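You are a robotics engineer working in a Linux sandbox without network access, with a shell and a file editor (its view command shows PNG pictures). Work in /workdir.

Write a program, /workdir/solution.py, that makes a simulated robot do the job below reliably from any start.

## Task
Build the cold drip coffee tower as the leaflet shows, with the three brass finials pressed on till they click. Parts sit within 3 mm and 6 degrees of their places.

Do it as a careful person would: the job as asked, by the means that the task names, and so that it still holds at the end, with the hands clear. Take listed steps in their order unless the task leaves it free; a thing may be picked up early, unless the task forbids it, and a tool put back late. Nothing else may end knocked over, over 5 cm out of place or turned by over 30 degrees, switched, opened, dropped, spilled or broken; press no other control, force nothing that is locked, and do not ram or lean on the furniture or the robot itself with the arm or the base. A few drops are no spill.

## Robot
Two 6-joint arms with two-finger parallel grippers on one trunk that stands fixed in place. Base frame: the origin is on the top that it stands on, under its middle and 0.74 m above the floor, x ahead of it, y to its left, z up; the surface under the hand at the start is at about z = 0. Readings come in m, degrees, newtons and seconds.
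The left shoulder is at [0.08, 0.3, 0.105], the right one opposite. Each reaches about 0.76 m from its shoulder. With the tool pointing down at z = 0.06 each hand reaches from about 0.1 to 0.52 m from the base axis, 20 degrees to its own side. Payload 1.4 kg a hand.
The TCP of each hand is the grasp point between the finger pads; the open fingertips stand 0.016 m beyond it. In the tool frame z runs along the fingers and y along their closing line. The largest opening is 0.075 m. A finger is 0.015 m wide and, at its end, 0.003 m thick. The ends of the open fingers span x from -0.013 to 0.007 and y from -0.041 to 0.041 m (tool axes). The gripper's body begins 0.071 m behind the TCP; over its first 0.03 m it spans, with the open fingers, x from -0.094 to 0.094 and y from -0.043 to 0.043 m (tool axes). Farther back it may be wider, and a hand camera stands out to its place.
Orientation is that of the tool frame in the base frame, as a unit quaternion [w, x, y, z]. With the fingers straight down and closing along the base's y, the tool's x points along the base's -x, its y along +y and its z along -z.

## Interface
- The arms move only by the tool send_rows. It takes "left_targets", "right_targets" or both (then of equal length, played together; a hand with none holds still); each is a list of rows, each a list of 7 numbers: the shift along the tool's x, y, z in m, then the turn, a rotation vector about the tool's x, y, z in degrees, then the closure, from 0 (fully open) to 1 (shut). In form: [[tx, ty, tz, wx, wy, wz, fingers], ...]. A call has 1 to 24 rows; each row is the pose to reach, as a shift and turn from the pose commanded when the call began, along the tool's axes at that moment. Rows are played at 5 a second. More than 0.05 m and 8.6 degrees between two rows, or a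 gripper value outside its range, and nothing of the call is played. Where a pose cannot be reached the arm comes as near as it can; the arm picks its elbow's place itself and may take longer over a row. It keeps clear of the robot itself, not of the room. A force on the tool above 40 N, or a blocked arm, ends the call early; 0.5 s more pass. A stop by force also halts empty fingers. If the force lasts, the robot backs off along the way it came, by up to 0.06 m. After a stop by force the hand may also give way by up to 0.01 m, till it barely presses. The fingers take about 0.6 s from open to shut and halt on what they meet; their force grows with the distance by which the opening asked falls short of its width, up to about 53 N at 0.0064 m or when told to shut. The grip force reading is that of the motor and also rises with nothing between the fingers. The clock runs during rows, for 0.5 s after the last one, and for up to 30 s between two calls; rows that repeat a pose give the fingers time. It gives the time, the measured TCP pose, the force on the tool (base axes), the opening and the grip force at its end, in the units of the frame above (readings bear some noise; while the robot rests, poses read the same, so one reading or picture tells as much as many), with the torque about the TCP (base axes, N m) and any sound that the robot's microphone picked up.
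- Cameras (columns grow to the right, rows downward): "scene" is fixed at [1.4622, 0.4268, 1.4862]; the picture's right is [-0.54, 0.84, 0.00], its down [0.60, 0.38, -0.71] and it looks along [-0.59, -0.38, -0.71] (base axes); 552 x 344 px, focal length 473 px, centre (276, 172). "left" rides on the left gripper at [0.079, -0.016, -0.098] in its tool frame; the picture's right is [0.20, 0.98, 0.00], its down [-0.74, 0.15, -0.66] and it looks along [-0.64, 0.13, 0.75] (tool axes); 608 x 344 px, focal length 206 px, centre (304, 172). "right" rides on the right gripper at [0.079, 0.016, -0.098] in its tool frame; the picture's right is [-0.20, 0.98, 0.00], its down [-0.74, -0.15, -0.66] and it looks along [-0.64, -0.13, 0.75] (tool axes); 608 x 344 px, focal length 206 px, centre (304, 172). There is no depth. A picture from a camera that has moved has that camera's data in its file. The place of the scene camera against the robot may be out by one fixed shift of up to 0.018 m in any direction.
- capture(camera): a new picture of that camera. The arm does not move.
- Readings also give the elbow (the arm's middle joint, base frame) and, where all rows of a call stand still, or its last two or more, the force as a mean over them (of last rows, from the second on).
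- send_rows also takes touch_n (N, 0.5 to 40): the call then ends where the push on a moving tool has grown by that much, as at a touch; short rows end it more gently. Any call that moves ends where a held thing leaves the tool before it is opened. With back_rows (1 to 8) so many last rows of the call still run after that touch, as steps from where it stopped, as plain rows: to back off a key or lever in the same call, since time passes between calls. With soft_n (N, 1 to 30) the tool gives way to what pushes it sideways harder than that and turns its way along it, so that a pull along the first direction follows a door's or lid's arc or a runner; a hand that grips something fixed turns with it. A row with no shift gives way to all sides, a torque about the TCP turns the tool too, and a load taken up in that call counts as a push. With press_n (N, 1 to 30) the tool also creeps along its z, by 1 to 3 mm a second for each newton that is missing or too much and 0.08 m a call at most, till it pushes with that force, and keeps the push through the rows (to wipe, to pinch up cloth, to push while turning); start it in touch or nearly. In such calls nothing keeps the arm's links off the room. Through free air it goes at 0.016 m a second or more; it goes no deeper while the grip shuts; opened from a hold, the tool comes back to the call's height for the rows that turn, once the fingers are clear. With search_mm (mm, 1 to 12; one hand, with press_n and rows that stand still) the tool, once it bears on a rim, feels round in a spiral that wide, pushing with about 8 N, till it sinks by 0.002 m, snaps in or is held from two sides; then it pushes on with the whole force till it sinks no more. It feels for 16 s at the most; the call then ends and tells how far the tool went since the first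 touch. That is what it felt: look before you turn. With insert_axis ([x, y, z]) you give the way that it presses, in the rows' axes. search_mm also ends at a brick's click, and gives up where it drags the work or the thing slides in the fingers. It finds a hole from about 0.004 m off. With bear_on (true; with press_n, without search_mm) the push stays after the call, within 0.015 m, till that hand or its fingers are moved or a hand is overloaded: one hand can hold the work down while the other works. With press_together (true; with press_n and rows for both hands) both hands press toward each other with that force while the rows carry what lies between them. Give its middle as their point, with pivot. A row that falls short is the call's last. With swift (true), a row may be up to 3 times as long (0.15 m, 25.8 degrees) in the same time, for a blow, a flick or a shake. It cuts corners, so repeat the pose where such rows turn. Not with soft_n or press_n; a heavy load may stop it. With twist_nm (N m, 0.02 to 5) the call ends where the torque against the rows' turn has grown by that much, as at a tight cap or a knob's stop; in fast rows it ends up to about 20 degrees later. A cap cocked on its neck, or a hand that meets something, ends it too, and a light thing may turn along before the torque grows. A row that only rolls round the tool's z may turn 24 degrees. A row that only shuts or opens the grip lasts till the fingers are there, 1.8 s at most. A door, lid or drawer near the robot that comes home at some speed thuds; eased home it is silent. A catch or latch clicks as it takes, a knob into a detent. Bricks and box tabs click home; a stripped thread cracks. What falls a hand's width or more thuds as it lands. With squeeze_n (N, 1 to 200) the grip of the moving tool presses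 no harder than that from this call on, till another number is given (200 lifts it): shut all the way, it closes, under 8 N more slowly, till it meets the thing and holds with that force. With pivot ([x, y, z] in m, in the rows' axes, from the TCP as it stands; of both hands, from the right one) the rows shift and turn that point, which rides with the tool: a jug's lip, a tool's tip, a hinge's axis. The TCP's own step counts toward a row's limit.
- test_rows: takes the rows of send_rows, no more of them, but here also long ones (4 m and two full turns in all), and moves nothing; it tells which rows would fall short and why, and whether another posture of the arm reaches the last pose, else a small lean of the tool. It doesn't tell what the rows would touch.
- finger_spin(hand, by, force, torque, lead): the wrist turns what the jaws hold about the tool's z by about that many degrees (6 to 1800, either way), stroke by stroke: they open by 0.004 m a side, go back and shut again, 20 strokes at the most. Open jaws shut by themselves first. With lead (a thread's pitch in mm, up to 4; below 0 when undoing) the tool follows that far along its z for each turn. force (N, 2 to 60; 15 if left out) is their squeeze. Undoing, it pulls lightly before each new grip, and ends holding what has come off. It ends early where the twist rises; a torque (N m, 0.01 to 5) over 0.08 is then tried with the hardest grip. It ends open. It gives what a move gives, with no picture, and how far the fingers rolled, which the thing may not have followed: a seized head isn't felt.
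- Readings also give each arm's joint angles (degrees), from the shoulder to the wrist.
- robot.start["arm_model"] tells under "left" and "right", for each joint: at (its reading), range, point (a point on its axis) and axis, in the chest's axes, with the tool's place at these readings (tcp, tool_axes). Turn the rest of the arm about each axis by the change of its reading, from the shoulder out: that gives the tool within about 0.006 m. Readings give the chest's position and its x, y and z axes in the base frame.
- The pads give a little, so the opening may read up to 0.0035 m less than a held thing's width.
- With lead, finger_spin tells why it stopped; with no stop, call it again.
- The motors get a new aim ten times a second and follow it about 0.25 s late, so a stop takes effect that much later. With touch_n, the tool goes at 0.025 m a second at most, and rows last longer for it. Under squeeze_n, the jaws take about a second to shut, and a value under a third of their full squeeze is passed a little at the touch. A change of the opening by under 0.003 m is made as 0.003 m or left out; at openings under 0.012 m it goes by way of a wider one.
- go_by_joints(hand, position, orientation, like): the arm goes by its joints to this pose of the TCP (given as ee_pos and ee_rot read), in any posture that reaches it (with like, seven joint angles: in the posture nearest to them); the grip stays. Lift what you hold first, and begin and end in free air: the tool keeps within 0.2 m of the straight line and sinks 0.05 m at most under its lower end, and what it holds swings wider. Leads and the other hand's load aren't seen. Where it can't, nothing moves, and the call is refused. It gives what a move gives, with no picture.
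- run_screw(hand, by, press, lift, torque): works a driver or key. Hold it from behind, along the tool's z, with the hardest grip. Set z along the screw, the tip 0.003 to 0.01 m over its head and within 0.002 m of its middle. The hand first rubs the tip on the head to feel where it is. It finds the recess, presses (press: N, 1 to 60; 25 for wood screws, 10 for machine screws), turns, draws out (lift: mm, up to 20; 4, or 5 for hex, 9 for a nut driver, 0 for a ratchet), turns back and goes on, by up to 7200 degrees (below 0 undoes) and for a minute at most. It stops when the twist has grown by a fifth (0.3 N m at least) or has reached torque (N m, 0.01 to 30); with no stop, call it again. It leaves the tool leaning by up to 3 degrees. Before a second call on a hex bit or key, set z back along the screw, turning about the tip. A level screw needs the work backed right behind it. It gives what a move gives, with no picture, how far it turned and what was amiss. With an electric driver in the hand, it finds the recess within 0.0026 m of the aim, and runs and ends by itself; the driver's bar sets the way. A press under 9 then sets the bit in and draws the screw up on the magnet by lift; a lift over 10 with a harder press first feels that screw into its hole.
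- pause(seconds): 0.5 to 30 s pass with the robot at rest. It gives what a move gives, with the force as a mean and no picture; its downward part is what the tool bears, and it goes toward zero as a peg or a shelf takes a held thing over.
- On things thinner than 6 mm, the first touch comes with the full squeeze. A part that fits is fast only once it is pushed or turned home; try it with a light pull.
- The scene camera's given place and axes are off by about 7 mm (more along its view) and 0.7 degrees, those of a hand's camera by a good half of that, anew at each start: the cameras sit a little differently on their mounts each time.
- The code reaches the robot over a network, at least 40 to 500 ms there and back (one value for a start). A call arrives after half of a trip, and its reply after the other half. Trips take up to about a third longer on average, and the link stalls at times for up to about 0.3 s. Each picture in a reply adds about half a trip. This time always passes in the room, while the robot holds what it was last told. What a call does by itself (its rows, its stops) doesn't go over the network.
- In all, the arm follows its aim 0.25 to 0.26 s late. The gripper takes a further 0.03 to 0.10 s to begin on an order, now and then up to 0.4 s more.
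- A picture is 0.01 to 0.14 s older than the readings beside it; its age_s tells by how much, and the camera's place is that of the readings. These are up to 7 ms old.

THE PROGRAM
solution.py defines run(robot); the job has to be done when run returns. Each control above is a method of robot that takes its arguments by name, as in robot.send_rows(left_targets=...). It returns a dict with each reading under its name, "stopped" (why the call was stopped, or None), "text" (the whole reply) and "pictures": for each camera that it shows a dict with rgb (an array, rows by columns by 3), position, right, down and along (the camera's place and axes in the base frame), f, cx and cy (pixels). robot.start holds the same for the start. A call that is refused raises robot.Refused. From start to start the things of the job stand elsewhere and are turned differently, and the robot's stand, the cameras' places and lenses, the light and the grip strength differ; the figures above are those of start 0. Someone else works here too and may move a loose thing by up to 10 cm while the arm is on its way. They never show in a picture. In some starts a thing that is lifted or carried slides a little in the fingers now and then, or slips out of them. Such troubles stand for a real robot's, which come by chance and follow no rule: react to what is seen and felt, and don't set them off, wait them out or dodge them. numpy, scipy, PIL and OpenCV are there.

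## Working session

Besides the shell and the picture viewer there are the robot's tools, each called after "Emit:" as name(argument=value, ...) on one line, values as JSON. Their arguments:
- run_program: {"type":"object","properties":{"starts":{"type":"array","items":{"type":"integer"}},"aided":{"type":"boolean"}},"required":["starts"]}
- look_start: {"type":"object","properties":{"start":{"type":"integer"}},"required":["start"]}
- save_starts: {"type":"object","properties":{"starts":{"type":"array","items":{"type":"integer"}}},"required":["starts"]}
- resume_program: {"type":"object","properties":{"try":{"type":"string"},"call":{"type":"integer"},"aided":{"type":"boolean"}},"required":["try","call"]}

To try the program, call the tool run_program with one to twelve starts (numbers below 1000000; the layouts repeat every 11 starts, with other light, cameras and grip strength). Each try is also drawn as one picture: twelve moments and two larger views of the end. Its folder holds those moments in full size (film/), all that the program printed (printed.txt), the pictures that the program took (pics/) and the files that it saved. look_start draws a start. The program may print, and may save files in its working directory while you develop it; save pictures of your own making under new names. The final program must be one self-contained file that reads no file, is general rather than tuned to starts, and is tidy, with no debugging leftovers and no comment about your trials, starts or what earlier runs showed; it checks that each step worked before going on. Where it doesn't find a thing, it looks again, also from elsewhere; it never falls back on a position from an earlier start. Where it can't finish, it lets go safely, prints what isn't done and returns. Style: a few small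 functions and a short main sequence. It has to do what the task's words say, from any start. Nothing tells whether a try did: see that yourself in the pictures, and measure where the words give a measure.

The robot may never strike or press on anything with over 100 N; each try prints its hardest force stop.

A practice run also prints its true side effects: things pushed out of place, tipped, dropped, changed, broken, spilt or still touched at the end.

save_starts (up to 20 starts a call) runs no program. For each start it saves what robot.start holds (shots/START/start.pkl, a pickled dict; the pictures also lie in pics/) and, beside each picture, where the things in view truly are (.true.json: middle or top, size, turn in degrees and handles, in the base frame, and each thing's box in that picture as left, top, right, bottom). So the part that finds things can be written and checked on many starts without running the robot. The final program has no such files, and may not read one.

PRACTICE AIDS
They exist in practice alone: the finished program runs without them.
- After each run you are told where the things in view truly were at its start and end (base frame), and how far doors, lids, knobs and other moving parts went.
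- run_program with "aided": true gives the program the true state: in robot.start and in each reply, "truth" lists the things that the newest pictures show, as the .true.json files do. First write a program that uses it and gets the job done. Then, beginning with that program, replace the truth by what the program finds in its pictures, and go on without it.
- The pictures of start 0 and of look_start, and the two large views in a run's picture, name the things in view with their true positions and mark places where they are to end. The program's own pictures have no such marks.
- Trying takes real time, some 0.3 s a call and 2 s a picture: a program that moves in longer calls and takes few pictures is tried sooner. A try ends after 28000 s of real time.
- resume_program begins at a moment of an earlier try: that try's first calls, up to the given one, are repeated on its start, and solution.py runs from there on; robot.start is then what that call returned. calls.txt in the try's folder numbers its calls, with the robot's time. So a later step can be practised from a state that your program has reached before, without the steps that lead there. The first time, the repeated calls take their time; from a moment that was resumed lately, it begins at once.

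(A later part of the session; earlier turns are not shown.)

Emit:
run_program(starts=[79,80,81,82,83,84])

```text
start 79: the program ran to its end; ended at 2746 s after 1903 calls; force stops 0; side effects: none; picture: runs/040_start79/film.png
truly, at the start (base frame, m): tower base middle [0.298, -0.283, 0.012], turned 87.0 degrees; drip dish middle [0.414, -0.106, 0.008], turned 89.0 degrees; small carafe middle [0.306, -0.13, 0.044], turned 101.0 degrees; white funnel middle [0.128, -0.193, 0.012], turned 62.0 degrees; pale post middle [0.226, -0.615, 0.091], turned 105.0 degrees; dark post middle [0.239, -0.663, 0.091], turned 105.0 degrees; pale post middle [0.177, -0.628, 0.091], turned 105.0 degrees; dark post middle [0.19, -0.676, 0.091], turned 105.0 degrees; pale post middle [0.129, -0.641, 0.091], turned 105.0 degrees; dark post middle [0.142, -0.689, 0.091], turned 105.0 degrees; tower shelf middle [0.386, -0.496, 0.006], turned 87.0 degrees; tower shelf middle [0.208, -0.475, 0.006], turned 90.0 degrees; coffee cylinder middle [0.445, -0.005, 0.048], turned 103.0 degrees; steel filter middle [0.318, -0.013, 0.031], turned 68.0 degrees; red spreader middle [0.201, 0.007, 0.01], turned 98.0 degrees; water globe middle [0.405, 0.136, 0.049], turned 75.0 degrees
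truly, at the end (base frame, m): tower base middle [0.298, -0.284, 0.012], turned 87.0 degrees; drip dish middle [0.316, -0.285, 0.027], turned 56.0 degrees; small carafe middle [0.316, -0.285, 0.066], turned 71.0 degrees; pale post middle [0.352, -0.228, 0.093], turned -155.0 degrees; dark post middle [0.346, -0.345, 0.23], turned -93.0 degrees; dark post middle [0.353, -0.228, 0.23], turned -83.0 degrees; pale post middle [0.346, -0.345, 0.093], turned -121.0 degrees; dark post middle [0.248, -0.281, 0.23], turned -102.0 degrees; tower shelf middle [0.298, -0.284, 0.282], turned 87.0 degrees; tower shelf middle [0.299, -0.283, 0.155], turned 87.0 degrees; coffee cylinder middle [0.315, -0.283, 0.189], turned 85.0 degrees; steel filter middle [0.315, -0.284, 0.196], turned 20.0 degrees; red spreader middle [0.314, -0.283, 0.239], turned 49.0 degrees; water globe middle [0.405, 0.136, 0.049], turned 75.0 degrees; globe lid middle [0.191, 0.121, 0.009], turned 116.0 degrees; drip needle middle [0.097, -0.702, 0.065], turned 105.0 degrees
finial 1: the part has slipped out of the fingers
finial 1: the finial does not go in
finial 1: the finial does not go in
finial 1: the finial does not go in
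finial 1: the finial does not go in
finial 1: the finial does not go in
finial 1: the finial does not go in
finial 1: the finial has slid in the fingers
Not done: finial 1, finial 2, finial 3, globe, lid, needle

start 80: the program ran to its end; ended at 1208 s after 772 calls; force stops 0; side effects: none; picture: runs/040_start80/film.png
truly, at the start (base frame, m): tower base middle [0.24, -0.267, 0.012], turned 101.0 degrees; drip dish middle [0.398, -0.137, 0.008], turned 84.0 degrees; small carafe middle [0.294, -0.092, 0.044], turned 98.0 degrees; pale post middle [0.359, -0.615, 0.091], turned 86.0 degrees; dark post middle [0.356, -0.664, 0.091], turned 86.0 degrees; pale post middle [0.31, -0.611, 0.091], turned 86.0 degrees; dark post middle [0.306, -0.661, 0.091], turned 86.0 degrees; pale post middle [0.26, -0.607, 0.091], turned 86.0 degrees; dark post middle [0.256, -0.657, 0.091], turned 86.0 degrees; tower shelf middle [0.411, -0.471, 0.006], turned 96.0 degrees; tower shelf middle [0.217, -0.481, 0.006], turned 90.0 degrees; coffee cylinder middle [0.391, 0.05, 0.048], turned 94.0 degrees; steel filter middle [0.298, 0.016, 0.031], turned 107.0 degrees; red spreader middle [0.146, 0.017, 0.01], turned 101.0 degrees; water globe middle [0.4, 0.15, 0.049], turned 82.0 degrees; globe lid middle [0.144, 0.107, 0.009], turned 63.0 degrees
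truly, at the end (base frame, m): tower base middle [0.284, -0.265, 0.012], turned 101.0 degrees; drip dish middle [0.301, -0.261, 0.027], turned 65.0 degrees; small carafe middle [0.301, -0.262, 0.066], turned 66.0 degrees; pale post middle [0.346, -0.313, 0.093], turned 100.0 degrees; dark post middle [0.235, -0.275, 0.23], turned 145.0 degrees; pale post middle [0.234, -0.276, 0.093], turned 146.0 degrees; dark post middle [0.323, -0.197, 0.23], turned 162.0 degrees; pale post middle [0.322, -0.197, 0.093], turned 144.0 degrees; dark post middle [0.346, -0.313, 0.23], turned 115.0 degrees; tower shelf middle [0.285, -0.265, 0.282], turned 102.0 degrees; tower shelf middle [0.312, -0.274, 0.155], turned -139.0 degrees; coffee cylinder middle [0.301, -0.261, 0.189], turned 64.0 degrees; steel filter middle [0.302, -0.26, 0.196], turned 75.0 degrees; water globe middle [0.301, -0.262, 0.321], turned 50.0 degrees; globe lid middle [0.3, -0.262, 0.372], turned -43.0 degrees; drip needle middle [0.3, -0.263, 0.338], turned 161.0 degrees
The tower is built.

start 81: the program ran to its end; ended at 1213 s after 767 calls; force stops 0; side effects: none; picture: runs/040_start81/film.png
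truly, at the start (base frame, m): tower base middle [0.253, -0.288, 0.012], turned 87.0 degrees; drip dish middle [0.451, -0.189, 0.008], turned 92.0 degrees; small carafe middle [0.277, -0.106, 0.044], turned 70.0 degrees; white funnel middle [0.159, -0.109, 0.012], turned 74.0 degrees; pale post middle [0.243, -0.641, 0.091], turned 96.0 degrees; dark post middle [0.248, -0.691, 0.091], turned 96.0 degrees; pale post middle [0.193, -0.646, 0.091], turned 96.0 degrees; dark post middle [0.198, -0.696, 0.091], turned 96.0 degrees; pale post middle [0.144, -0.651, 0.091], turned 96.0 degrees; dark post middle [0.148, -0.701, 0.091], turned 96.0 degrees; tower shelf middle [0.397, -0.514, 0.006], turned 84.0 degrees; tower shelf middle [0.19, -0.507, 0.006], turned 91.0 degrees; coffee cylinder middle [0.443, -0.058, 0.048], turned 75.0 degrees; steel filter middle [0.297, 0.019, 0.031], turned 65.0 degrees; red spreader middle [0.191, 0.018, 0.01], turned 71.0 degrees; water globe middle [0.408, 0.143, 0.049], turned 69.0 degrees
truly, at the end (base frame, m): tower base middle [0.309, -0.29, 0.012], turned 88.0 degrees; drip dish middle [0.326, -0.291, 0.027], turned 74.0 degrees; small carafe middle [0.327, -0.291, 0.066], turned 24.0 degrees; pale post middle [0.356, -0.351, 0.093], turned 117.0 degrees; dark post middle [0.357, -0.35, 0.23], turned -92.0 degrees; pale post middle [0.362, -0.233, 0.093], turned 119.0 degrees; dark post middle [0.362, -0.234, 0.23], turned -151.0 degrees; pale post middle [0.258, -0.288, 0.093], turned 178.0 degrees; dark post middle [0.258, -0.287, 0.23], turned -136.0 degrees; tower shelf middle [0.309, -0.29, 0.282], turned 87.0 degrees; tower shelf middle [0.333, -0.306, 0.155], turned -153.0 degrees; coffee cylinder middle [0.325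, -0.291, 0.189], turned 43.0 degrees; steel filter middle [0.327, -0.291, 0.196], turned 3.0 degrees; red spreader middle [0.326, -0.291, 0.239], turned -7.0 degrees; water globe middle [0.326, -0.291, 0.321], turned 22.0 degrees; globe lid middle [0.325, -0.292, 0.372], turned -6.0 degrees
drip dish: the base is not where it was
The tower is built.

start 82: the program ran to its end; ended at 1873 s after 1440 calls; force stops 0; side effects: none; picture: runs/040_start82/film.png
truly, at the start (base frame, m): tower base middle [0.231, -0.28, 0.012], turned 100.0 degrees; drip dish middle [0.335, -0.112, 0.008], turned 84.0 degrees; small carafe middle [0.196, -0.09, 0.044], turned 98.0 degrees; white funnel middle [0.003, -0.172, 0.012], turned 61.0 degrees; pale post middle [0.164, -0.597, 0.091], turned 92.0 degrees; dark post middle [0.166, -0.647, 0.091], turned 92.0 degrees; pale post middle [0.114, -0.599, 0.091], turned 92.0 degrees; dark post middle [0.116, -0.649, 0.091], turned 92.0 degrees; pale post middle [0.064, -0.6, 0.091], turned 92.0 degrees; dark post middle [0.066, -0.65, 0.091], turned 92.0 degrees; tower shelf middle [0.299, -0.496, 0.006], turned 87.0 degrees; tower shelf middle [0.108, -0.475, 0.006], turned 90.0 degrees; coffee cylinder middle [0.314, -0.013, 0.048], turned 93.0 degrees; steel filter middle [0.21, 0.017, 0.031], turned 78.0 degrees; red spreader middle [0.1, -0.004, 0.01], turned 118.0 degrees; water globe middle [0.325, 0.098, 0.049], turned 62.0 degrees
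truly, at the end (base frame, m): tower base middle [0.276, -0.279, 0.012], turned 100.0 degrees; drip dish middle [0.294, -0.277, 0.027], turned 49.0 degrees; small carafe middle [0.293, -0.277, 0.066], turned 49.0 degrees; pale post middle [0.337, -0.328, 0.093], turned 100.0 degrees; dark post middle [0.337, -0.328, 0.23], turned -80.0 degrees; pale post middle [0.226, -0.288, 0.093], turned 176.0 degrees; dark post middle [0.226, -0.288, 0.23], turned -125.0 degrees; tower shelf middle [0.277, -0.279, 0.282], turned 100.0 degrees; tower shelf middle [0.276, -0.279, 0.155], turned 100.0 degrees; coffee cylinder middle [0.293, -0.277, 0.189], turned 61.0 degrees; steel filter middle [0.293, -0.276, 0.196], turned 27.0 degrees; red spreader middle [0.293, -0.276, 0.239], turned -40.0 degrees; water globe middle [0.293, -0.276, 0.321], turned 9.0 degrees; globe lid middle [0.292, -0.276, 0.372], turned -66.0 degrees; drip needle middle [0.292, -0.276, 0.338], turned -155.0 degrees; brass finial middle [0.337, -0.328, 0.302], turned -148.0 degrees
pale post 2: there is no place to lay the pale post
pale post 2: there is no place to lay the pale post
pale post 2: the pale post has slid in the fingers
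pale post 2: the pale post has slid in the fingers
lower shelf: the part has slipped out of the fingers
globe: the part has slipped out of the fingers
The tower is built.

start 83: the program ran to its end; ended at 1394 s after 821 calls; force stops 0; side effects: none; picture: runs/040_start83/film.png
truly, at the start (base frame, m): tower base middle [0.305, -0.274, 0.012], turned 92.0 degrees; drip dish middle [0.394, -0.122, 0.008], turned 94.0 degrees; small carafe middle [0.291, -0.117, 0.044], turned 73.0 degrees; white funnel middle [0.199, -0.107, 0.012], turned 81.0 degrees; pale post middle [0.268, -0.6, 0.091], turned 92.0 degrees; dark post middle [0.27, -0.65, 0.091], turned 92.0 degrees; pale post middle [0.218, -0.602, 0.091], turned 92.0 degrees; dark post middle [0.22, -0.652, 0.091], turned 92.0 degrees; pale post middle [0.168, -0.604, 0.091], turned 92.0 degrees; dark post middle [0.17, -0.654, 0.091], turned 92.0 degrees; tower shelf middle [0.396, -0.493, 0.006], turned 93.0 degrees; tower shelf middle [0.184, -0.465, 0.006], turned 90.0 degrees; coffee cylinder middle [0.416, -0.024, 0.048], turned 101.0 degrees; steel filter middle [0.333, 0.008, 0.031], turned 97.0 degrees; red spreader middle [0.155, 0.013, 0.01], turned 110.0 degrees; water globe middle [0.395, 0.108, 0.049], turned 114.0 degrees
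truly, at the end (base frame, m): tower base middle [0.305, -0.274, 0.012], turned 92.0 degrees; drip dish middle [0.323, -0.274, 0.027], turned 66.0 degrees; small carafe middle [0.322, -0.273, 0.066], turned 28.0 degrees; pale post middle [0.357, -0.331, 0.093], turned 136.0 degrees; dark post middle [0.253, -0.276, 0.23], turned 152.0 degrees; pale post middle [0.353, -0.213, 0.093], turned 136.0 degrees; dark post middle [0.353, -0.214, 0.23], turned 151.0 degrees; pale post middle [0.254, -0.276, 0.093], turned 168.0 degrees; dark post middle [0.357, -0.33, 0.23], turned 123.0 degrees; tower shelf middle [0.305, -0.274, 0.282], turned 92.0 degrees; tower shelf middle [0.331, -0.288, 0.155], turned -148.0 degrees; coffee cylinder middle [0.32, -0.274, 0.189], turned 63.0 degrees; steel filter middle [0.32, -0.274, 0.196], turned 57.0 degrees; red spreader middle [0.321, -0.274, 0.239], turned -54.0 degrees; water globe middle [0.321, -0.273, 0.321], turned 103.0 degrees; globe lid middle [0.321, -0.273, 0.372], turned 34.0 degrees
funnel: the funnel is not where it was
globe: the globe is not where it was
The tower is built.

start 84: the program ran to its end; ended at 1214 s after 783 calls; force stops 0; side effects: none; picture: runs/040_start84/film.png
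truly, at the start (base frame, m): tower base middle [0.26, -0.216, 0.012], turned 96.0 degrees; drip dish middle [0.404, -0.051, 0.008], turned 74.0 degrees; small carafe middle [0.438, -0.177, 0.044], turned 86.0 degrees; pale post middle [0.305, -0.578, 0.091], turned 120.0 degrees; dark post middle [0.33, -0.621, 0.091], turned 120.0 degrees; pale post middle [0.262, -0.603, 0.091], turned 120.0 degrees; dark post middle [0.287, -0.646, 0.091], turned 120.0 degrees; pale post middle [0.219, -0.628, 0.091], turned 120.0 degrees; dark post middle [0.244, -0.671, 0.091], turned 120.0 degrees; tower shelf middle [0.447, -0.346, 0.006], turned 83.0 degrees; tower shelf middle [0.226, -0.43, 0.006], turned 97.0 degrees; coffee cylinder middle [0.488, 0.07, 0.048], turned 94.0 degrees; steel filter middle [0.371, 0.051, 0.031], turned 117.0 degrees; red spreader middle [0.27, 0.026, 0.01], turned 60.0 degrees; water globe middle [0.47, 0.159, 0.049], turned 88.0 degrees; globe lid middle [0.211, 0.167, 0.009], turned 93.0 degrees
truly, at the end (base frame, m): tower base middle [0.265, -0.211, 0.012], turned 71.0 degrees; drip dish middle [0.282, -0.216, 0.027], turned 24.0 degrees; small carafe middle [0.28, -0.217, 0.066], turned 96.0 degrees; pale post middle [0.333, -0.172, 0.093], turned -169.0 degrees; dark post middle [0.294, -0.283, 0.23], turned -107.0 degrees; pale post middle [0.217, -0.194, 0.093], turned 176.0 degrees; dark post middle [0.333, -0.172, 0.23], turned -106.0 degrees; pale post middle [0.294, -0.283, 0.093], turned -92.0 degrees; dark post middle [0.217, -0.194, 0.23], turned -109.0 degrees; tower shelf middle [0.266, -0.211, 0.282], turned 71.0 degrees; tower shelf middle [0.284, -0.233, 0.155], turned -169.0 degrees; coffee cylinder middle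 [0.281, -0.216, 0.189], turned 74.0 degrees; steel filter middle [0.282, -0.216, 0.196], turned 97.0 degrees; red spreader middle [0.281, -0.216, 0.239], turned 12.0 degrees; water globe middle [0.281, -0.215, 0.321], turned 115.0 degrees; globe lid middle [0.28, -0.215, 0.372], turned 25.0 degrees
spreader: the spreader is not where it was
The tower is built.
```

View /workdir/runs/040_start79/film.png

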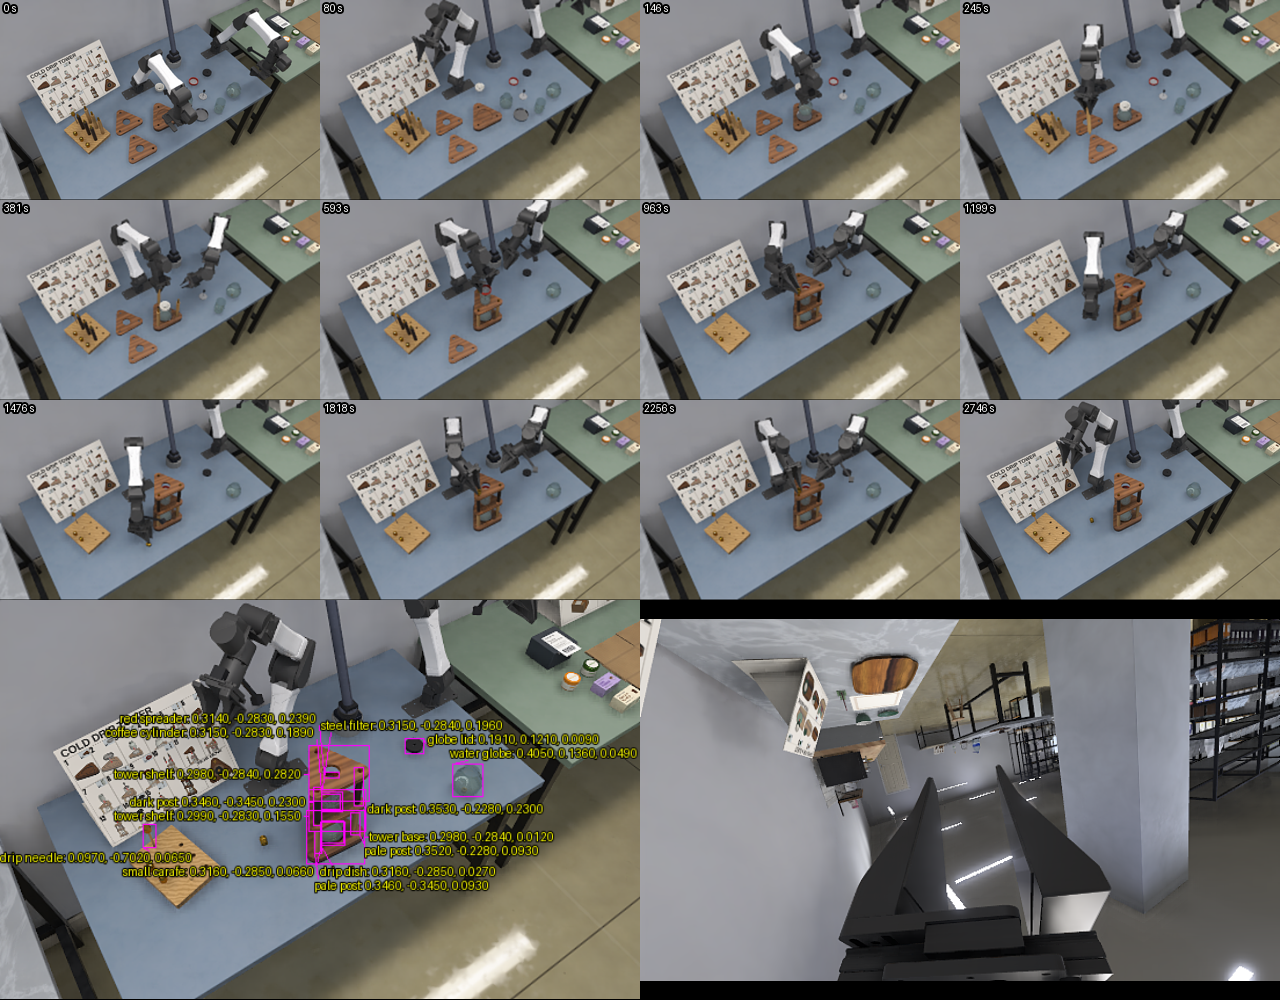

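```bash
cd /workdir; ls runs/040_start79 | head; ls runs/040_start79/pics | wc -l; wc -l runs/040_start79/calls.txt; head -5 runs/040_start79/calls.txt; cat src/p9_main.py
```

```text
calls.txt
film
film.png
pics
printed.txt
solution.py
1452
1903 runs/040_start79/calls.txt
1 5.3 s send_rows
2 5.6 s capture
3 9.3 s send_rows
4 9.6 s capture
5 13.1 s send_rows
# ---------------------------------------------------------------- the job

# What goes on what; in millimetres, the height of its foot over that of its holder, and how deep it engages.
Step = collections.namedtuple('Step', 'name kind on hole height depth')
STEPS = [
    Step('drip dish', 'drip dish', 'base', None, 19, 5),
    Step('carafe', 'carafe', 'drip dish', None, 3, 13),
    Step('funnel', 'funnel', 'carafe', None, 80, 8),
    *[Step(f'pale post {hole + 1}', 'pale post', 'base', hole, 10, 14) for hole in range(3)],
    Step('lower shelf', 'shelf', 'base', None, 149, 26),
    Step('coffee cylinder', 'coffee cylinder', 'lower shelf', None, -8, 20),
    Step('filter', 'filter', 'coffee cylinder', None, 24, 71),
    Step('spreader', 'spreader', 'coffee cylinder', None, 89, 6),
    *[Step(f'dark post {hole + 1}', 'dark post', 'lower shelf', hole, 12, 14) for hole in range(3)],
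    Step('upper shelf', 'shelf', 'lower shelf', None, 127, 22),
    *[Step(f'finial {hole + 1}', 'finial', 'upper shelf', hole, 12, 10) for hole in range(3)],
    Step('globe', 'globe', 'upper shelf', None, -4, 16),
    Step('lid', 'lid', 'globe', None, 92, 6),
    Step('needle', 'needle', 'lid', None, -87, 104),
]


class Seat:
    """The place where a part belongs, riding on its holder."""

    def __init__(self, holder, step):
        self.holder, self.kind, self.depth = holder, step.kind, step.depth * MM
        self.slack = np.clip(self.depth / 2, 0.003, 0.0055)  # how much too high a seated part may seem
        self.offset = shift(z=step.height * MM) @ (np.eye(4) if step.hole is None else HOLES[step.hole])

    @property
    def pose(self):
        return self.holder.pose @ self.offset

    @property
    def mouth(self):
        return (self.pose @ shift(z=self.depth))[:3, 3]

    def holds(self, part, height):
        """Whether a part is in the seat, and not beside it, down to about this height."""
        off = misfit(part, self)
        return off[2] < height + self.slack and norm(off[:2]) < 0.0036 + 2 * norm(doubt(part, self))


def roomier(scene, base):
    """A pose close to the base's own, and clear of other things, in which the arm is least cramped as it builds."""
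    x, y, angle = np.mgrid[-0.045:0.046:0.005, -0.045:0.046:0.005, -24:25:4].reshape(3, -1)
    moved = np.hypot(x, y) + 0.0003 * abs(angle)
    poses, moved = (shift(x, y) @ base.pose @ turn('z', angle))[moved < 0.046], moved[moved < 0.046]
    reach = norm((poses[:, None] @ [np.eye(4), *HOLES])[..., :2, 3] - SHOULDER, axis=-1)
    gap = np.concatenate([scene.gap(base, some) for some in np.array_split(poses, 50)])
    merit = np.minimum(reach[:, 1:].min(1), 0.19) + 0.5 * np.minimum(reach[:, 0], 0.235) - 0.15 * moved
    return poses[np.argmax(merit - 2 * np.maximum(0.02 - gap, 0))]


def drag(scene, base, goal):
    """Takes the base by the web on its leading side and draws it over the table."""
    arm = scene.worker = scene.arms['right']
    space, start, options = open_space(scene, arm, 'base', base), base.pose, []
    for spin, side, tilt in itertools.product(spins('base'), (90, -90), GRIPS['base'].tilts):
        hold = spin @ grasp('base', side, tilt)
        ease = space.ease(np.array([[shift(z=z) @ pose @ hold for pose in (start, goal) for z in (0, 0.025)]]))[0]
        leading = unit(hold[:2, 3]) @ unit((inv(start) @ goal)[:2, 3])
        options.append((min(ease, 1) + 0.3 * leading - 0.005 * tilt - 9 * (ease <= 0), hold))
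    merit, hold = max(options, key=lambda option: option[0])
    say('drag', merit, start[:3, 3], to_twist(inv(start) @ goal))
    take_hold(scene, base, hold)
    for share in np.linspace(0, 1, 2 + int(apart(start, goal) / 0.005))[1:]:
        eased = start @ from_twist(share * to_twist(inv(start) @ goal)) @ shift(z=0.003)
        settle(scene, arm, arm.fingers, eased @ hold, 0.004)
        say('dragging', round(share, 2), (to_twist(inv(goal @ hold) @ arm.pose) * 1000).round(1), arm.reply['right_ft_force'], arm.opening, (arm.command - arm.joints).round(1))
    push(scene, arm, goal[:3, 3], np.zeros(3))
    base.put(scene.belief, goal, spread(6, 0, 0, 6))
    let_go(scene, base)
    shares = observe(scene, base)
    say('dragged', shares.get(base), to_twist(inv(goal) @ base.pose))


def make_room(scene, seat):
    """Draws the base a little away from the right shoulder if need be, and numbers its holes, the nearest last."""
    base = seat.holder
    goal = roomier(scene, base)
    if apart(base.pose, goal) > 0.006:
        if scene.worker.load:
            set_down(scene, seat)
        drag(scene, base, goal)
    base.rest = base.rest @ min(spins('base'), key=lambda spin: norm((base.pose @ spin @ HOLES[2])[:2, 3] - SHOULDER))
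    scene.site = base.pose


def seat_for(scene, step):
    return Seat(next(thing for thing in scene.things if thing.built == step.on), step)


def build(scene, step):
    """Puts the step's part in its place, going on from wherever an earlier attempt has left things."""
    seat = seat_for(scene, step)
    parts = [thing for thing in scene.every(step.kind) if not thing.built]
    for thing in [seat.holder, *parts]:
        if not thing.known:
            relocate(scene, thing.root)
    park(scene, scene.arms['left'])
    if step is STEPS[0] and (scene.site is None or apart(seat.holder.pose, scene.site) > 0.02):
        make_room(scene, seat)
    if not scene.worker.load:
        pick(scene, *choose(scene, [part for part in parts if part.hints][:1] or parts, seat))
    part = scene.worker.load
    place(scene, part, seat)
    part.built = step.name


def build_up_to(scene, number):
    """Builds a step, and before it any earlier one whose part has gone missing."""
    for step in STEPS[:number + 1]:
        if not any(thing.built == step.name for thing in scene.things):
            build(scene, step)


def persist(scene, name, attempts, action, *arguments):
    """Tries an action until it works, drawing the hand back after each failure; returns whether it did."""
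    for attempt in range(attempts):
        scene.failures = attempt
        try:
            action(scene, *arguments)
            return True
        except (Trouble, ValueError, scene.robot.Refused) as trouble:
            print(f'{name}: {trouble}')
            say('TROUBLE', name, trouble, _tb.format_exc() if isinstance(trouble, ValueError) else '')
        arm = scene.worker
        arm.loosen(3)
        with contextlib.suppress(Trouble, scene.robot.Refused):
            if not arm.load:
                set_jaws(scene, arm, arm.opening + 0.016 * (arm.closure == 1))
            withdraw(scene)
        if scene.knocks >= 3:
            break
    return False


def assemble(scene):
    """Takes the steps in their order for as long as they work; returns what is left undone."""
    undone = []
    for number, step in enumerate(STEPS):
        if any(thing.built == step.name for thing in scene.things): continue  # DEV
        dev_step(scene, number, step)  # DEV
        if not persist(scene, step.name, 8, build_up_to, number):
            if scene.worker.load:
                persist(scene, 'laying down', 3, set_down, seat_for(scene, step))
            return undone + [later.name for later in STEPS[number:]]
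        part = next(thing for thing in scene.things if thing.built == step.name)
        if step.kind == 'finial' and not persist(scene, step.name, 3, press_home, part):
            undone.append('pressing ' + step.name)
    return undone


def run(robot):
    scene = Scene(robot)
    for hand, arm in scene.arms.items():
        View(scene, arm, robot.start['pictures'][hand]).fit(arm.fingers)
    undone = assemble(scene) if persist(scene, 'survey', 3, survey) else [step.name for step in STEPS]
    for arm in scene.arms.values():
        persist(scene, 'parking', 3, park, arm)
    print('Not done: ' + ', '.join(undone) if undone else 'The tower is built.')
```

```bash
cd /workdir; cat src/p8_skills.py
```

```text
# ---------------------------------------------------------------- picking

# In millimetres: the grasp's offset from the part's axis, the height of the fingertips on the part,
# the width held and the opening to come and go with; then the tool's tilts to choose from, and how far
# the pads keep back so that a finger in a round hole bears on both its edges.
Grip = collections.namedtuple('Grip', 'offset tips width opening tilts back', defaults=[0])
GRIPS = {
    'base': Grip(-51.6, 19.5, 19, 36, (0, 10)),
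    'drip dish': Grip(40, 6.5, 1.5, 22, (10, 20, 0)),
    'carafe': Grip(0, 77, 46, 70, (20, 30, 10)),
    'funnel': Grip(0, 10, 52, 75, (20, 10, 30, 0)),
    'pale post': Grip(0, 100, 18, 38, (25, 32, 40, 50)),
    'shelf': Grip(-37.2, 2, 35.5, 49, (25, 30, 35, 40, 43), 2.2),
    'coffee cylinder': Grip(0, 70, 56, 75, (35, 45, 55)),
    'filter': Grip(0, 50, 12, 24, (36, 40, 44)),
    'spreader': Grip(0, 7, 56, 75, (35, 40, 45)),
    'dark post': Grip(0, 70, 18, 38, (35, 42, 50, 60)),
    'finial': Grip(0, 5, 20, 38, (55, 52, 48)),
    'globe': Grip(0, 84, 48, 72, (58, 54, 64)),
    'lid': Grip(0, 7, 54, 75, (52, 50, 47)),
    'needle': Grip(0, 106, 20, 38, (80, 85, 76)),
}
PAD = 0.009  # from the TCP to the middle of the pads
SLIDE = np.r_[0.0025, 0, 0.0025, 0, 0.06, 0]  # the spread of a slide, in the tool's axes
LIFT = 0.015  # how far the hand and its load keep over a part as they come and go


def grasp(kind, side, tilt):
    """The tool's frame in the part's."""
    grip = GRIPS[kind]
    height = (grip.tips + 7 * np.cos(np.radians(tilt)) + 6.3 * np.sin(np.radians(tilt))) * MM
    return shift(grip.offset * MM, -np.sign(side) * grip.back * MM, height) @ pointing(side, tilt) @ shift(z=-PAD)


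def holds(kind, pose):
    """The holds to choose from on a part that stands or lies in this pose, the handiest first.

    On a fallen part the last ones have the hand the other way round, and serve only to lay it down better.
    """
    grip, sides = GRIPS[kind], (90, -90)[:1 + bool(GRIPS[kind].offset)]
    if lean(pose) < 30:
        return [grasp(kind, side, tilt) for tilt in (*grip.tilts, 15, 2) for side in sides]
    return [grasp(kind, side, tilt) @ shift(z=-0.002) @ turn('z', roll) for side in sides
            for roll, tilts in ((0, (55, 62, 70, 80, 85, 90)), (180, (90, 130, 140))) for tilt in tilts]


def clearance(kind, pose):
    """How far the open fingers must rise to be clear of a part in this pose."""
    return (carry(pose, SHAPES[kind].corners) - carry(pose, [[0, 0, GRIPS[kind].tips * MM]]))[:, 2].max() + 0.004


def open_space(scene, arm, kind, *touched):
    """The room as an arm meets it with its fingers opened for a part."""
    return Space(scene, arm, touched, [(jaws(GRIPS[kind].opening * MM), np.eye(4))])


def hover_height(kind):
    """How far a part keeps over its seat's mouth until it is seen not to have slid askew."""
    return LIFT + 0.005 + SHAPES[kind].high @ [0.25, 0, 0.08]


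def easiest(space, kind, pose, hold, depth=0.01, mouth=None):
    """How easily a part in this pose is reached with this hold, there and straight above, and in which spin.

    Up to the depth the tool should keep its tilt, and its camera should see the mouth, if there is one.
    """
    heights = np.array([0, depth + 0.004, max(depth + hover_height(kind), clearance(kind, pose) + LIFT)])
    upright = shift(z=heights) @ (pose @ spins(kind))[:, None] @ hold
    tools = space.arm.relieved(upright, upright)
    tipped = np.degrees(norm((tools - upright)[:, 1, :3, 2], axis=1))
    strain = np.nan_to_num(norm((space.arm.reach(tools[:, 0])[:, 4:] - [90, 0]) / 90, axis=1))
    ease = np.minimum(space.ease(tools), 1.2 - tipped / 5) * (1 - 0.1 * strain)
    if mouth is not None:
        cameras = space.arm.camera_at(tools[:, 1])
        for number in np.flatnonzero(ease > 0):
            seen = (off_centre(cameras[number, None], mouth)[0] < 1.1
                    and space.open_view(cameras[number, :3, 3], mouth, 0.01, space.touched))
            ease[number] *= 1 if seen else 0.7
    return ease.max(), spins(kind)[ease.argmax()]


def easiest_at(scene, seat, hold):
    space = open_space(scene, scene.arms['right'], seat.kind, seat.holder)
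    return easiest(space, seat.kind, seat.pose, hold, seat.depth, seat.mouth)


def takings(scene, arm, parts, seat):
    """The ways for an arm to take one of the parts, each with its merit, which is small unless it suits the seat."""
    first = seat.kind == 'shelf' and min(parts, key=lambda part: norm(part.pose[:2, 3] - SHOULDER))
    for rank, hold in enumerate(holds(seat.kind, parts[0].pose)):
        placing = easiest_at(scene, seat, hold)[0] if arm.hand == 'right' else 0
        for part in parts:
            picking, spin = easiest(open_space(scene, arm, part.kind, part, part.parent), part.kind, part.pose, hold)
            ease = min(1.5 * picking, placing) * (1 - 0.04 * rank / (1 + bool(GRIPS[part.kind].offset)))
            if picking > 0:
                yield max(ease, 0) + 0.05 * picking + (part is first and ease > 0.3), arm, part, spin, hold, 180 - lean(hold), picking, placing


def choose(scene, parts, seat):
    """Settles which arm works, and returns the part to take and the hold on it."""
    options = [*takings(scene, scene.arms['right'], parts, seat)]
    if all(option[0] < 0.045 for option in options):
        options += takings(scene, scene.arms['left'], parts, seat)
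    if not options:
        parts[0].root.lose()
        raise Trouble(f'there is no way to hold the {seat.kind}')
    _, scene.worker, part, spin, hold, *info = max(options, key=lambda option: option[0])
    say('choose', seat.kind, np.array(info), part.pose[:3, 3], round(lean(part.pose)), *['LEFT'] * (scene.worker.hand == 'left'))
    part.rest = part.rest @ spin
    return part, hold


def follow_slide(scene, views, part):
    """Tries whether the held part has clearly slid along the jaws' faces, and raises if that has tipped it."""
    before, trials = scene.belief.mean[part.slot].copy(), []
    weights = np.sqrt([len(view.contour(part)[0]) + 1 for view in views])
    for angle in (None, 0, -9, 9, -18, 18, -27, 27):
        with scene.belief.trial():
            if angle is not None:
                scene.belief.mean[part.slot][4] += np.radians(angle)
                part.loosen(SLIDE)
            shares = np.nan_to_num([view.fit(part, need=0.3) for view in views], nan=0.5)
            twist = scene.belief.mean[part.slot] - before
        tipped = abs(twist[4]) > np.radians(7)
        handicap = (1 + tipped) * (angle is not None) / norm(weights)
        trials.append((np.average(shares, weights=weights) - handicap, twist, tipped))
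        if angle is None and shares.min() > 0.68:
            break
    merit, twist, tipped = max(trials, key=lambda trial: trial[0])
    say('slide?', np.round([trial[0] for trial in trials], 2), np.degrees(twist[4]).round(1)) if merit > trials[0][0] or tipped else None
    if merit > 0.35 and (tipped or merit > trials[0][0]):
        scene.belief.mean[part.slot] += twist
        part.loosen(SLIDE)
        if tipped:
            raise Trouble(f'the {part.kind} has slid in the fingers')


def observe(scene, thing, arms=(), need=0.45, part=None):
    """Takes pictures and fits a thing, then the part in or just out of the hand, then whatever else is near.

    The plainest piece of what the thing is built into goes first, so that the rest is sought close by. The working
    hand's camera judges the part's distance poorly, so that is left to the other as far as it looks from the side.
    Returns the best share found of the outline of each thing in sight.
    """
    worker, views, shares = scene.worker, [look(scene, arm) for arm in arms or [scene.worker]], {}
    near = [other for other in scene.things
            if other.known and other is not part and norm(other.pose[:3, 3] - thing.pose[:3, 3]) < 0.22]
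    pile, leaders = [other for other in near if other.root is thing.root], {}

    def fit(view, other, need):
        share = view.fit(other, need)
        if share >= shares.get(other, 0):
            shares[other] = share
        DEV.setdefault('shares', {})[view.arm.hand, other] = share  # DEV

    for view in views:
        view.fit(view.arm.fingers)
        leaders[view] = max(pile, key=lambda other: (view.contour(other)[3] != GLASS).sum())
        for other in dict.fromkeys([leaders[view], thing]):
            fit(view, other, need if other in (thing, thing.root) else 0.55)
        if view.arm is not worker:
            view.fit(worker.fingers, need=0.6)
    if worker.load and len(views) > 1:
        follow_slide(scene, views, worker.load)
    for view in views:
        if part:
            own, other = (unit(part.middle - arm.camera.pose[:3, 3]) for arm in (worker, view.arm))
            part.loosen_along(0.002 * own * (1 - (own @ other) ** 2) * (len(view.contour(part)[0]) >= 5))
            fit(view, part, 0.35)
        for other in near:
            if other not in (leaders[view], thing):
                fit(view, other, 0.65)
    return shares


def take_hold(scene, part, hold):
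    """Brings the open fingers down round a part, checking on the way that it is there, and shuts them."""
    arm, grip, top = scene.worker, GRIPS[part.kind], clearance(part.kind, part.pose)
    above = shift(z=top + LIFT) @ part.pose @ hold
    set_jaws(scene, arm, grip.opening * MM)
    travel(scene, arm, arm.reach(arm.relieved(above, above)))
    part.root.loosen(spread(5, 0, 0, 2.5) if part.root.kind == 'rack' else spread(2, 0, 0, 1))
    sure = 0.3 if scene.failures > 3 else 0.4 if part.hints or part.root.hints or part.kind == 'needle' else 0.52
    for heights, need in (((top + LIFT, top / 2 + 0.003), sure), ((top / 2, 0), 0.25)):
        part.loosen(spread(1.5 if part.root is part else 0.7, 0, 0, 0))
        shares = observe(scene, part, need=max(need, 0.4))
        say('pick', np.round([shares.get(part.root, np.nan), shares.get(part, np.nan)], 2), (to_twist(inv(part.pose) @ arm.pose @ inv(hold)) * 1000).round(1))
        if shares.get(part, 1) < need or part.root.kind == 'rack' and shares.get(part.root, 1) < 0.35:
            (part if part.built or shares.get(part.root, 0) > 0.5 else part.root).lose()
            raise Trouble(f'the {part.kind} is not where it was')
        for height, within in zip(heights, (0.005, 0.0012 + heights[1] / 4)):
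            rest = settle(scene, arm, arm.fingers, shift(z=height) @ part.pose @ hold, within)
            if rest > within + 0.006:
                raise Trouble(f'the hand does not get to the {part.kind}')
    if rest > within:
        push(scene, arm, part.middle, np.zeros(3))
    set_jaws(scene, arm, 0)
    say('closed', arm.opening, (to_twist(inv(part.pose) @ arm.pose @ inv(hold)) * 1000).round(1))
    if abs(arm.opening - grip.width * MM) > min(0.005, grip.width * MM * 0.3 + 0.0025) or arm.opening < 0.0008:
        let_go(scene, part)
        part.lose()
        raise Trouble(f'the fingers have missed the {part.kind}')


def let_go(scene, part):
    """Opens the fingers and lifts them clear of the part."""
    arm = scene.worker
    arm.load = None
    set_jaws(scene, arm, GRIPS[part.kind].opening * MM)
    settle(scene, arm, arm.fingers, shift(z=clearance(part.kind, part.pose) + LIFT) @ arm.pose, 0.004, 0.006)


def withdraw(scene):
    """Lifts the working hand straight up until its load, or else its fingers, are clear of everything."""
    arm, rises = scene.worker, np.arange(0.01, 0.125, 0.004)
    thing = arm.load or arm.fingers
    clear = scene.gap(thing, shift(z=rises) @ thing.pose) > 0.008
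    goal = shift(z=rises[clear.argmax()] + 0.01) @ arm.pose
    glide(scene, arm, arm.relieved(goal, goal), 0.004)


def draw_out(scene, needle):
    """Rights the needle in its narrow hole and lifts it. While it binds and holds the hand back, rocks it."""
    arm, (x, y, z) = scene.worker, needle.pose[:3, 3]
    upright = turn('z', np.degrees(np.arctan2(needle.pose[1, 0], needle.pose[0, 0])))
    settle(scene, arm, needle, shift(x, y, z) @ upright, 0.001)
    glide(scene, arm, shift(z=0.035) @ arm.pose, 0.004)
    for heading in range(0, 420, 60):
        say('rise', round(1000 * (needle.pose[2, 3] - z), 1), round(lean(needle.pose), 1), arm.reply['right_ft_force'])
        if needle.pose[2, 3] > z + 0.02:
            return
        rocked = shift(x, y, needle.pose[2, 3]) @ turn('z', heading) @ turn('x', 3.5) @ turn('z', -heading) @ upright
        glide(scene, arm, rocked @ inv(needle.pose) @ arm.pose, 0.003)
    settle(scene, arm, needle, shift(x, y, z) @ upright, 0.002)
    let_go(scene, needle)
    needle.lose()
    raise Trouble('the needle does not come out of its hole')


def pick(scene, part, hold):
    """Lifts a part. The jaws centre it between them and leave it as it is along their faces."""
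    arm, pad = scene.worker, shift(z=PAD)
    take_hold(scene, part, hold)
    off = to_twist(inv(arm.pose @ pad) @ part.pose @ hold @ pad) * [1, 0, 1, 0, 1, 0]
    arm.load, arm.width, part.hints = part, arm.opening, [part.pose]
    pivot = arm.pose @ pad
    part.put(arm.fingers, pivot @ from_twist(off) @ inv(hold @ pad), spread(1.5, 1.5, 1.5, 1.5), pivot)
    if part.kind == 'needle' and lean(part.pose) < 15:
        draw_out(scene, part)
    withdraw(scene)
    shares = observe(scene, part)
    say('lifted', arm.opening, round(shares.get(part, -1), 2), (scene.belief.mean[part.slot] * 1000).round(1))


def free_place(scene, part, seat):
    """A free place to lay the held part, where it lay or among the others; if possible one that suits its seat."""
    space, builder = (open_space(scene, arm, part.kind) for arm in (scene.worker, scene.arms['right']))
    hold, options = inv(part.pose) @ scene.worker.pose, []
    spots = np.r_[RANDOM.dirichlet([0.5] * 3, 300)[:, None] @ RANDOM.choice(scene.ground, (300, 3)),
                  RANDOM.normal(part.hints[0][:2, 3], 0.005, (60, 1, 2))][:, 0]
    for rest in rests(part.kind):
        wanted = [other for other in holds(part.kind, rest)
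                  if seat.holder.known and easiest_at(scene, seat, other)[0] > 0.1]
        poses = shift(*spots.T) @ turn('z', RANDOM.uniform(0, 360, len(spots))) @ rest
        gaps = np.minimum(scene.gap(part, poses), RANDOM.uniform(0.025, 0.026, len(spots)))
        for number in np.argsort(-gaps)[:min(200 // len(rests(part.kind)), sum(gaps > 0.008))]:
            ease, spin = easiest(space, part.kind, shift(z=0.006) @ poses[number], hold)
            if ease > 0.2:
                onward = max([easiest(builder, part.kind, poses[number], other)[0] for other in wanted], default=0)
                options.append((min(ease, 0.7) + 2 * np.clip(onward, 0, 0.9) + 20 * gaps[number] - lean(rest) / 360,
                                poses[number] @ spin))
    if not options:
        raise Trouble(f'there is no place to lay the {part.kind}')
    say('free place', len(options), max(options, key=lambda option: option[0])[0])
    return max(options, key=lambda option: option[0])[1]


def set_down(scene, seat):
    """Lays the held part on the table."""
    arm = scene.worker
    part, pose = arm.load, free_place(scene, arm.load, seat)
    above = shift(z=hover_height(part.kind)) @ pose
    travel(scene, arm, arm.reach(arm.relieved(above @ inv(part.pose) @ arm.pose, above)))
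    observe(scene, part)
    settle(scene, arm, part, shift(z=0.006) @ pose, 0.003)
    glide(scene, arm, shift(z=-0.011) @ arm.pose, 0.003)
    push(scene, arm, part.middle, np.zeros(3))
    part.put(scene.belief, pose, spread(6, 0, 0, 5), shift(*part.middle))
    let_go(scene, part)
    shares = observe(scene, part)
    say('laid', shares.get(part), part.pose[:3, 3], lean(part.pose))


# ---------------------------------------------------------------- placing

PECKS = [0, 0, *(0.0016 * np.exp(2j * np.pi * np.arange(5) / 5)), *(0.003 * np.exp(2j * np.pi * np.arange(0.5, 6) / 6))]


def misfit(part, seat):
    """The part's foot in the seat's frame."""
    return (inv(seat.pose) @ part.pose)[:3, 3]


def watch(scene, part, seat, spin, across):
    """Brings the left camera, if it can, to where it sees the seat's mouth and is out of the right arm's way."""
    arm, watcher, expected = scene.worker, scene.arms['left'], []
    if watcher.opening > 0.02:
        set_jaws(scene, watcher, 0.012)
    for height in (0, max(clearance(part.kind, seat.pose) + LIFT, seat.depth + hover_height(part.kind))):
        tool = shift(z=height) @ seat.pose @ spin @ inv(part.pose) @ arm.pose
        real = arm.physical(arm.reach(arm.relieved(tool, tool)))
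        expected += arm.bodies(real, [(jaws(GRIPS[part.kind].opening * MM), np.eye(4))])[1:]
    space, distance = Space(scene, watcher, expected=expected), min(0.14 + part.shape.radius, 0.19)
    with contextlib.suppress(Unreachable):
        posture = viewpoint(space, seat.mouth, distance, 28, across, part.shape.high[0] + 0.01, [part, seat.holder])
        travel(scene, watcher, posture)


def inspect(scene, part, seat, tag=''):
    """Looks at a part and its holder with both hands' cameras."""
    DEV['shares'] = {}  # DEV
    shares, right = observe(scene, seat.holder, scene.arms.values(), part=part), scene.worker
    rel = adjoint(inv(shift(*seat.mouth))) @ (part.jacobian - seat.holder.jacobian)
    say(tag, np.round([DEV['shares'].get((h, t), np.nan) for h in MIRROR for t in (seat.holder, part)], 2), (misfit(part, seat) * 1000).round(1), round(lean(inv(seat.pose) @ part.pose), 1), 'sd', (1000 * np.sqrt(np.diag(rel @ scene.belief.cov @ rel.T))[:3]).round(1), 'lag', (right.command - right.joints).round(1))
    return shares


def doubt(part, seat):
    """The level direction in which the part's foot is least surely known against its seat, times that spread."""
    effect = (adjoint(inv(shift(*part.pose[:3, 3]))) @ (part.jacobian - seat.holder.jacobian))[:2]
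    variance, axes = np.linalg.eigh(effect @ part.belief.cov @ effect.T)
    return axes[:, 1] * np.sqrt(variance[1])


def hover(scene, part, seat, spin):
    """Carries the part over its seat and measures both afresh, since either may have shifted on the way."""
    arm, above = scene.worker, seat.pose @ shift(z=seat.depth + hover_height(part.kind)) @ spin
    travel(scene, arm, arm.reach(arm.relieved(above @ inv(part.pose) @ arm.pose, above)))
    watch(scene, part, seat, spin, seat.mouth - arm.camera.pose[:3, 3])
    part.loosen(spread(2.5, 2.5, 2, 2))
    tower = [thing for thing in scene.things if thing.built and thing.known]
    for thing in tower:
        thing.loosen(spread(0.3, 0.1, 0.1, 0.2))
    shares = inspect(scene, part, seat, 'hover')
    if shares.get(seat.holder, 0) < 0.35:
        seat.holder.loosen(spread(2, 1, 1, 1))
        if max([shares[thing] for thing in tower if thing in shares], default=1) < 0.45:
            seat.holder.root.lose()
        raise Trouble(f'the {seat.holder.kind} is not where it was')
    fallen = [post for post in scene.every('pale post', 'dark post')
              if post.parent is seat.holder and shares.get(post, 1) < 0.25]
    if fallen and part.kind == 'shelf':
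        set_down(scene, seat)
        for post in fallen:
            post.built = None
            post.lose()
        raise Trouble('a post is missing')


def lower(scene, part, seat, aim):
    """Lowers the part into its seat, a deep one in stages; returns whether it got there."""
    arm = scene.worker
    for height in [*np.arange(seat.depth - 0.011, 0.01, -0.03), 0]:
        goal = seat.pose @ shift(z=height - 0.0015) @ aim
        glide(scene, arm, arm.relieved(goal @ inv(part.pose) @ arm.pose, goal), 0.003)
        part.loosen(spread(0.5, 0.5, 0.5, 0.5))
        seat.holder.loosen(spread(1.5 if seat.holder.kind == 'carafe' else 0.3, 0, 0, 0))
        inspect(scene, part, seat, 'down')
        if not seat.holds(part, height):
            return False
    return True


def insert(scene, part, seat, spin):
    """Lines the part up over its seat and lowers it; where it lands on the rim, tries again a little to one side."""
    arm, drift = scene.worker, np.zeros(2)
    for attempt, peck in enumerate(PECKS):
        aim = shift(*np.array([peck.real, peck.imag]) - drift) @ spin
        if attempt == 1:
            watch(scene, part, seat, spin, seat.mouth - scene.arms['left'].camera.pose[:3, 3])
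        for _ in range(3):
            settle(scene, arm, part, seat.pose @ shift(z=seat.depth + 0.004) @ aim, 0.0008)
            shares = inspect(scene, part, seat, 'near')
            if norm(doubt(part, seat)) > 0.0011:
                watch(scene, part, seat, spin, doubt(part, seat))
                shares = inspect(scene, part, seat, 'near2')
            if norm(misfit(part, seat)[:2] - aim[:2, 3]) < 0.0009 or shares.get(part, 1) < 0.3:
                break
        if shares.get(part, 1) < 0.3:
            break
        start = misfit(part, seat)[:2]
        if lower(scene, part, seat, aim):
            return
        drift += (np.clip(misfit(part, seat)[:2] - start, -0.003, 0.003) - drift) / 2
        push(scene, arm, part.pose[:3, 3], np.zeros(3))
        settle(scene, arm, part, shift(z=0.005) @ part.pose, 0.002)
    withdraw(scene)
    set_down(scene, seat)
    raise Trouble(f'the {part.kind} does not go in')


def centre(scene, part, seat):
    """Shifts the carafe, which has play in its dish, onto the tower's axis: by its neck or by the funnel in it."""
    arm, stack = scene.worker, [part] + [seat.holder] * (part.kind == 'funnel')
    for _ in range(6):
        off = seat.holder.root.pose[:2, 3] - np.mean([thing.pose[:2, 3] for thing in stack], axis=0)
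        say('centre', (off * 1000).round(1))
        if norm(off) < 0.001:
            break
        glide(scene, arm, shift(*off) @ arm.pose)
        stack[-1].loosen(spread(1, 0, 0.3, 0))
        inspect(scene, part, seat, 'centred')


def release(scene, part, seat):
    """Lets go of a part in its seat and makes sure that it stays down and upright."""
    part.put(seat.holder, seat.pose, spread(1.2, 2, 1.5, 1))
    let_go(scene, part)
    if inspect(scene, part, seat, 'after').get(part, 0) < 0.45:
        part.lose()
    if not part.known or not seat.holds(part, 0.001) or lean(part.pose) > 5:
        raise Trouble(f'the {part.kind} is not in its place')
    if part.kind != 'finial':
        scene.belief.measure(np.eye(len(scene.belief.mean))[part.slot][2:5] * [[1], [0.06], [0.06]],
                             -scene.belief.mean[part.slot][2:5] * [1, 0.06, 0.06], 0.0005)


def place(scene, part, seat):
    """Puts the held part in its seat. If the hold does not allow it, lays it down to be taken anew."""
    ease, spin = easiest_at(scene, seat, inv(part.pose) @ scene.worker.pose)
    if ease <= 0 or scene.worker.hand == 'left':
        set_down(scene, seat)
        raise Trouble(f'the {part.kind} needs another hold')
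    hover(scene, part, seat, spin)
    insert(scene, part, seat, spin)
    if part.kind in ('carafe', 'funnel'):
        centre(scene, part, seat)
    release(scene, part, seat)


def pressing_hold(scene, part):
    """The hold on a seated finial that leaves the wrist the most room to press."""
    arm, space, options = scene.worker, open_space(scene, scene.worker, part.kind, part, part.parent), []
    for tilt, spin in itertools.product(range(50, 76, 5), turn('z', np.arange(0, 360, 5))):
        tool = part.pose @ spin @ grasp(part.kind, 0, tilt)
        joints = arm.reach(tool)
        if arm.headroom(joints).min() > 5:
            give = yielding(arm, joints, part.pose[:3, 3], [0, 0, -1])[3]
            force = (LIMITS[1, 3] - arm.reading_for(joints)[3]) / give
            ease = space.ease(np.array([[tool, shift(z=clearance(part.kind, part.pose) + LIFT) @ tool]]))[0]
            if ease > 0:
                merit = min(force / 24, 1) + 0.4 * min(ease, 0.7) - 0.001 * (tilt + abs(joints[4] - 90))
                options.append((merit, inv(part.pose) @ tool, tilt, force, ease))
    if not options:
        raise Trouble('there is no way to press the finial')
    say('pressing', np.array(max(options, key=lambda option: option[0])[2:]))
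    return max(options, key=lambda option: option[0])[1]


def press_home(scene, part):
    """Takes a seated finial anew and presses it straight down, harder and harder, until it clicks."""
    arm, clicks = scene.worker, scene.clicks
    if not part.known:
        raise Trouble('the finial is not on its post')
    take_hold(scene, part, pressing_hold(scene, part))
    for force in (5, 10, 14, 17, 20, 23, 26):
        reply = push(scene, arm, part.pose[:3, 3], [0, 0, -force])
        say('press', force, reply['right_ft_force'], (arm.pose[:3, 3] * 1000).round(1), arm.command.round(1), (arm.command - arm.joints).round(1))
        if scene.clicks > clicks:
            break
    for force in (force / 2, 2, 0):
        push(scene, arm, part.pose[:3, 3], [0, 0, -force])
    let_go(scene, part)
    if scene.clicks == clicks:
        raise Trouble('the finial has not clicked')
```

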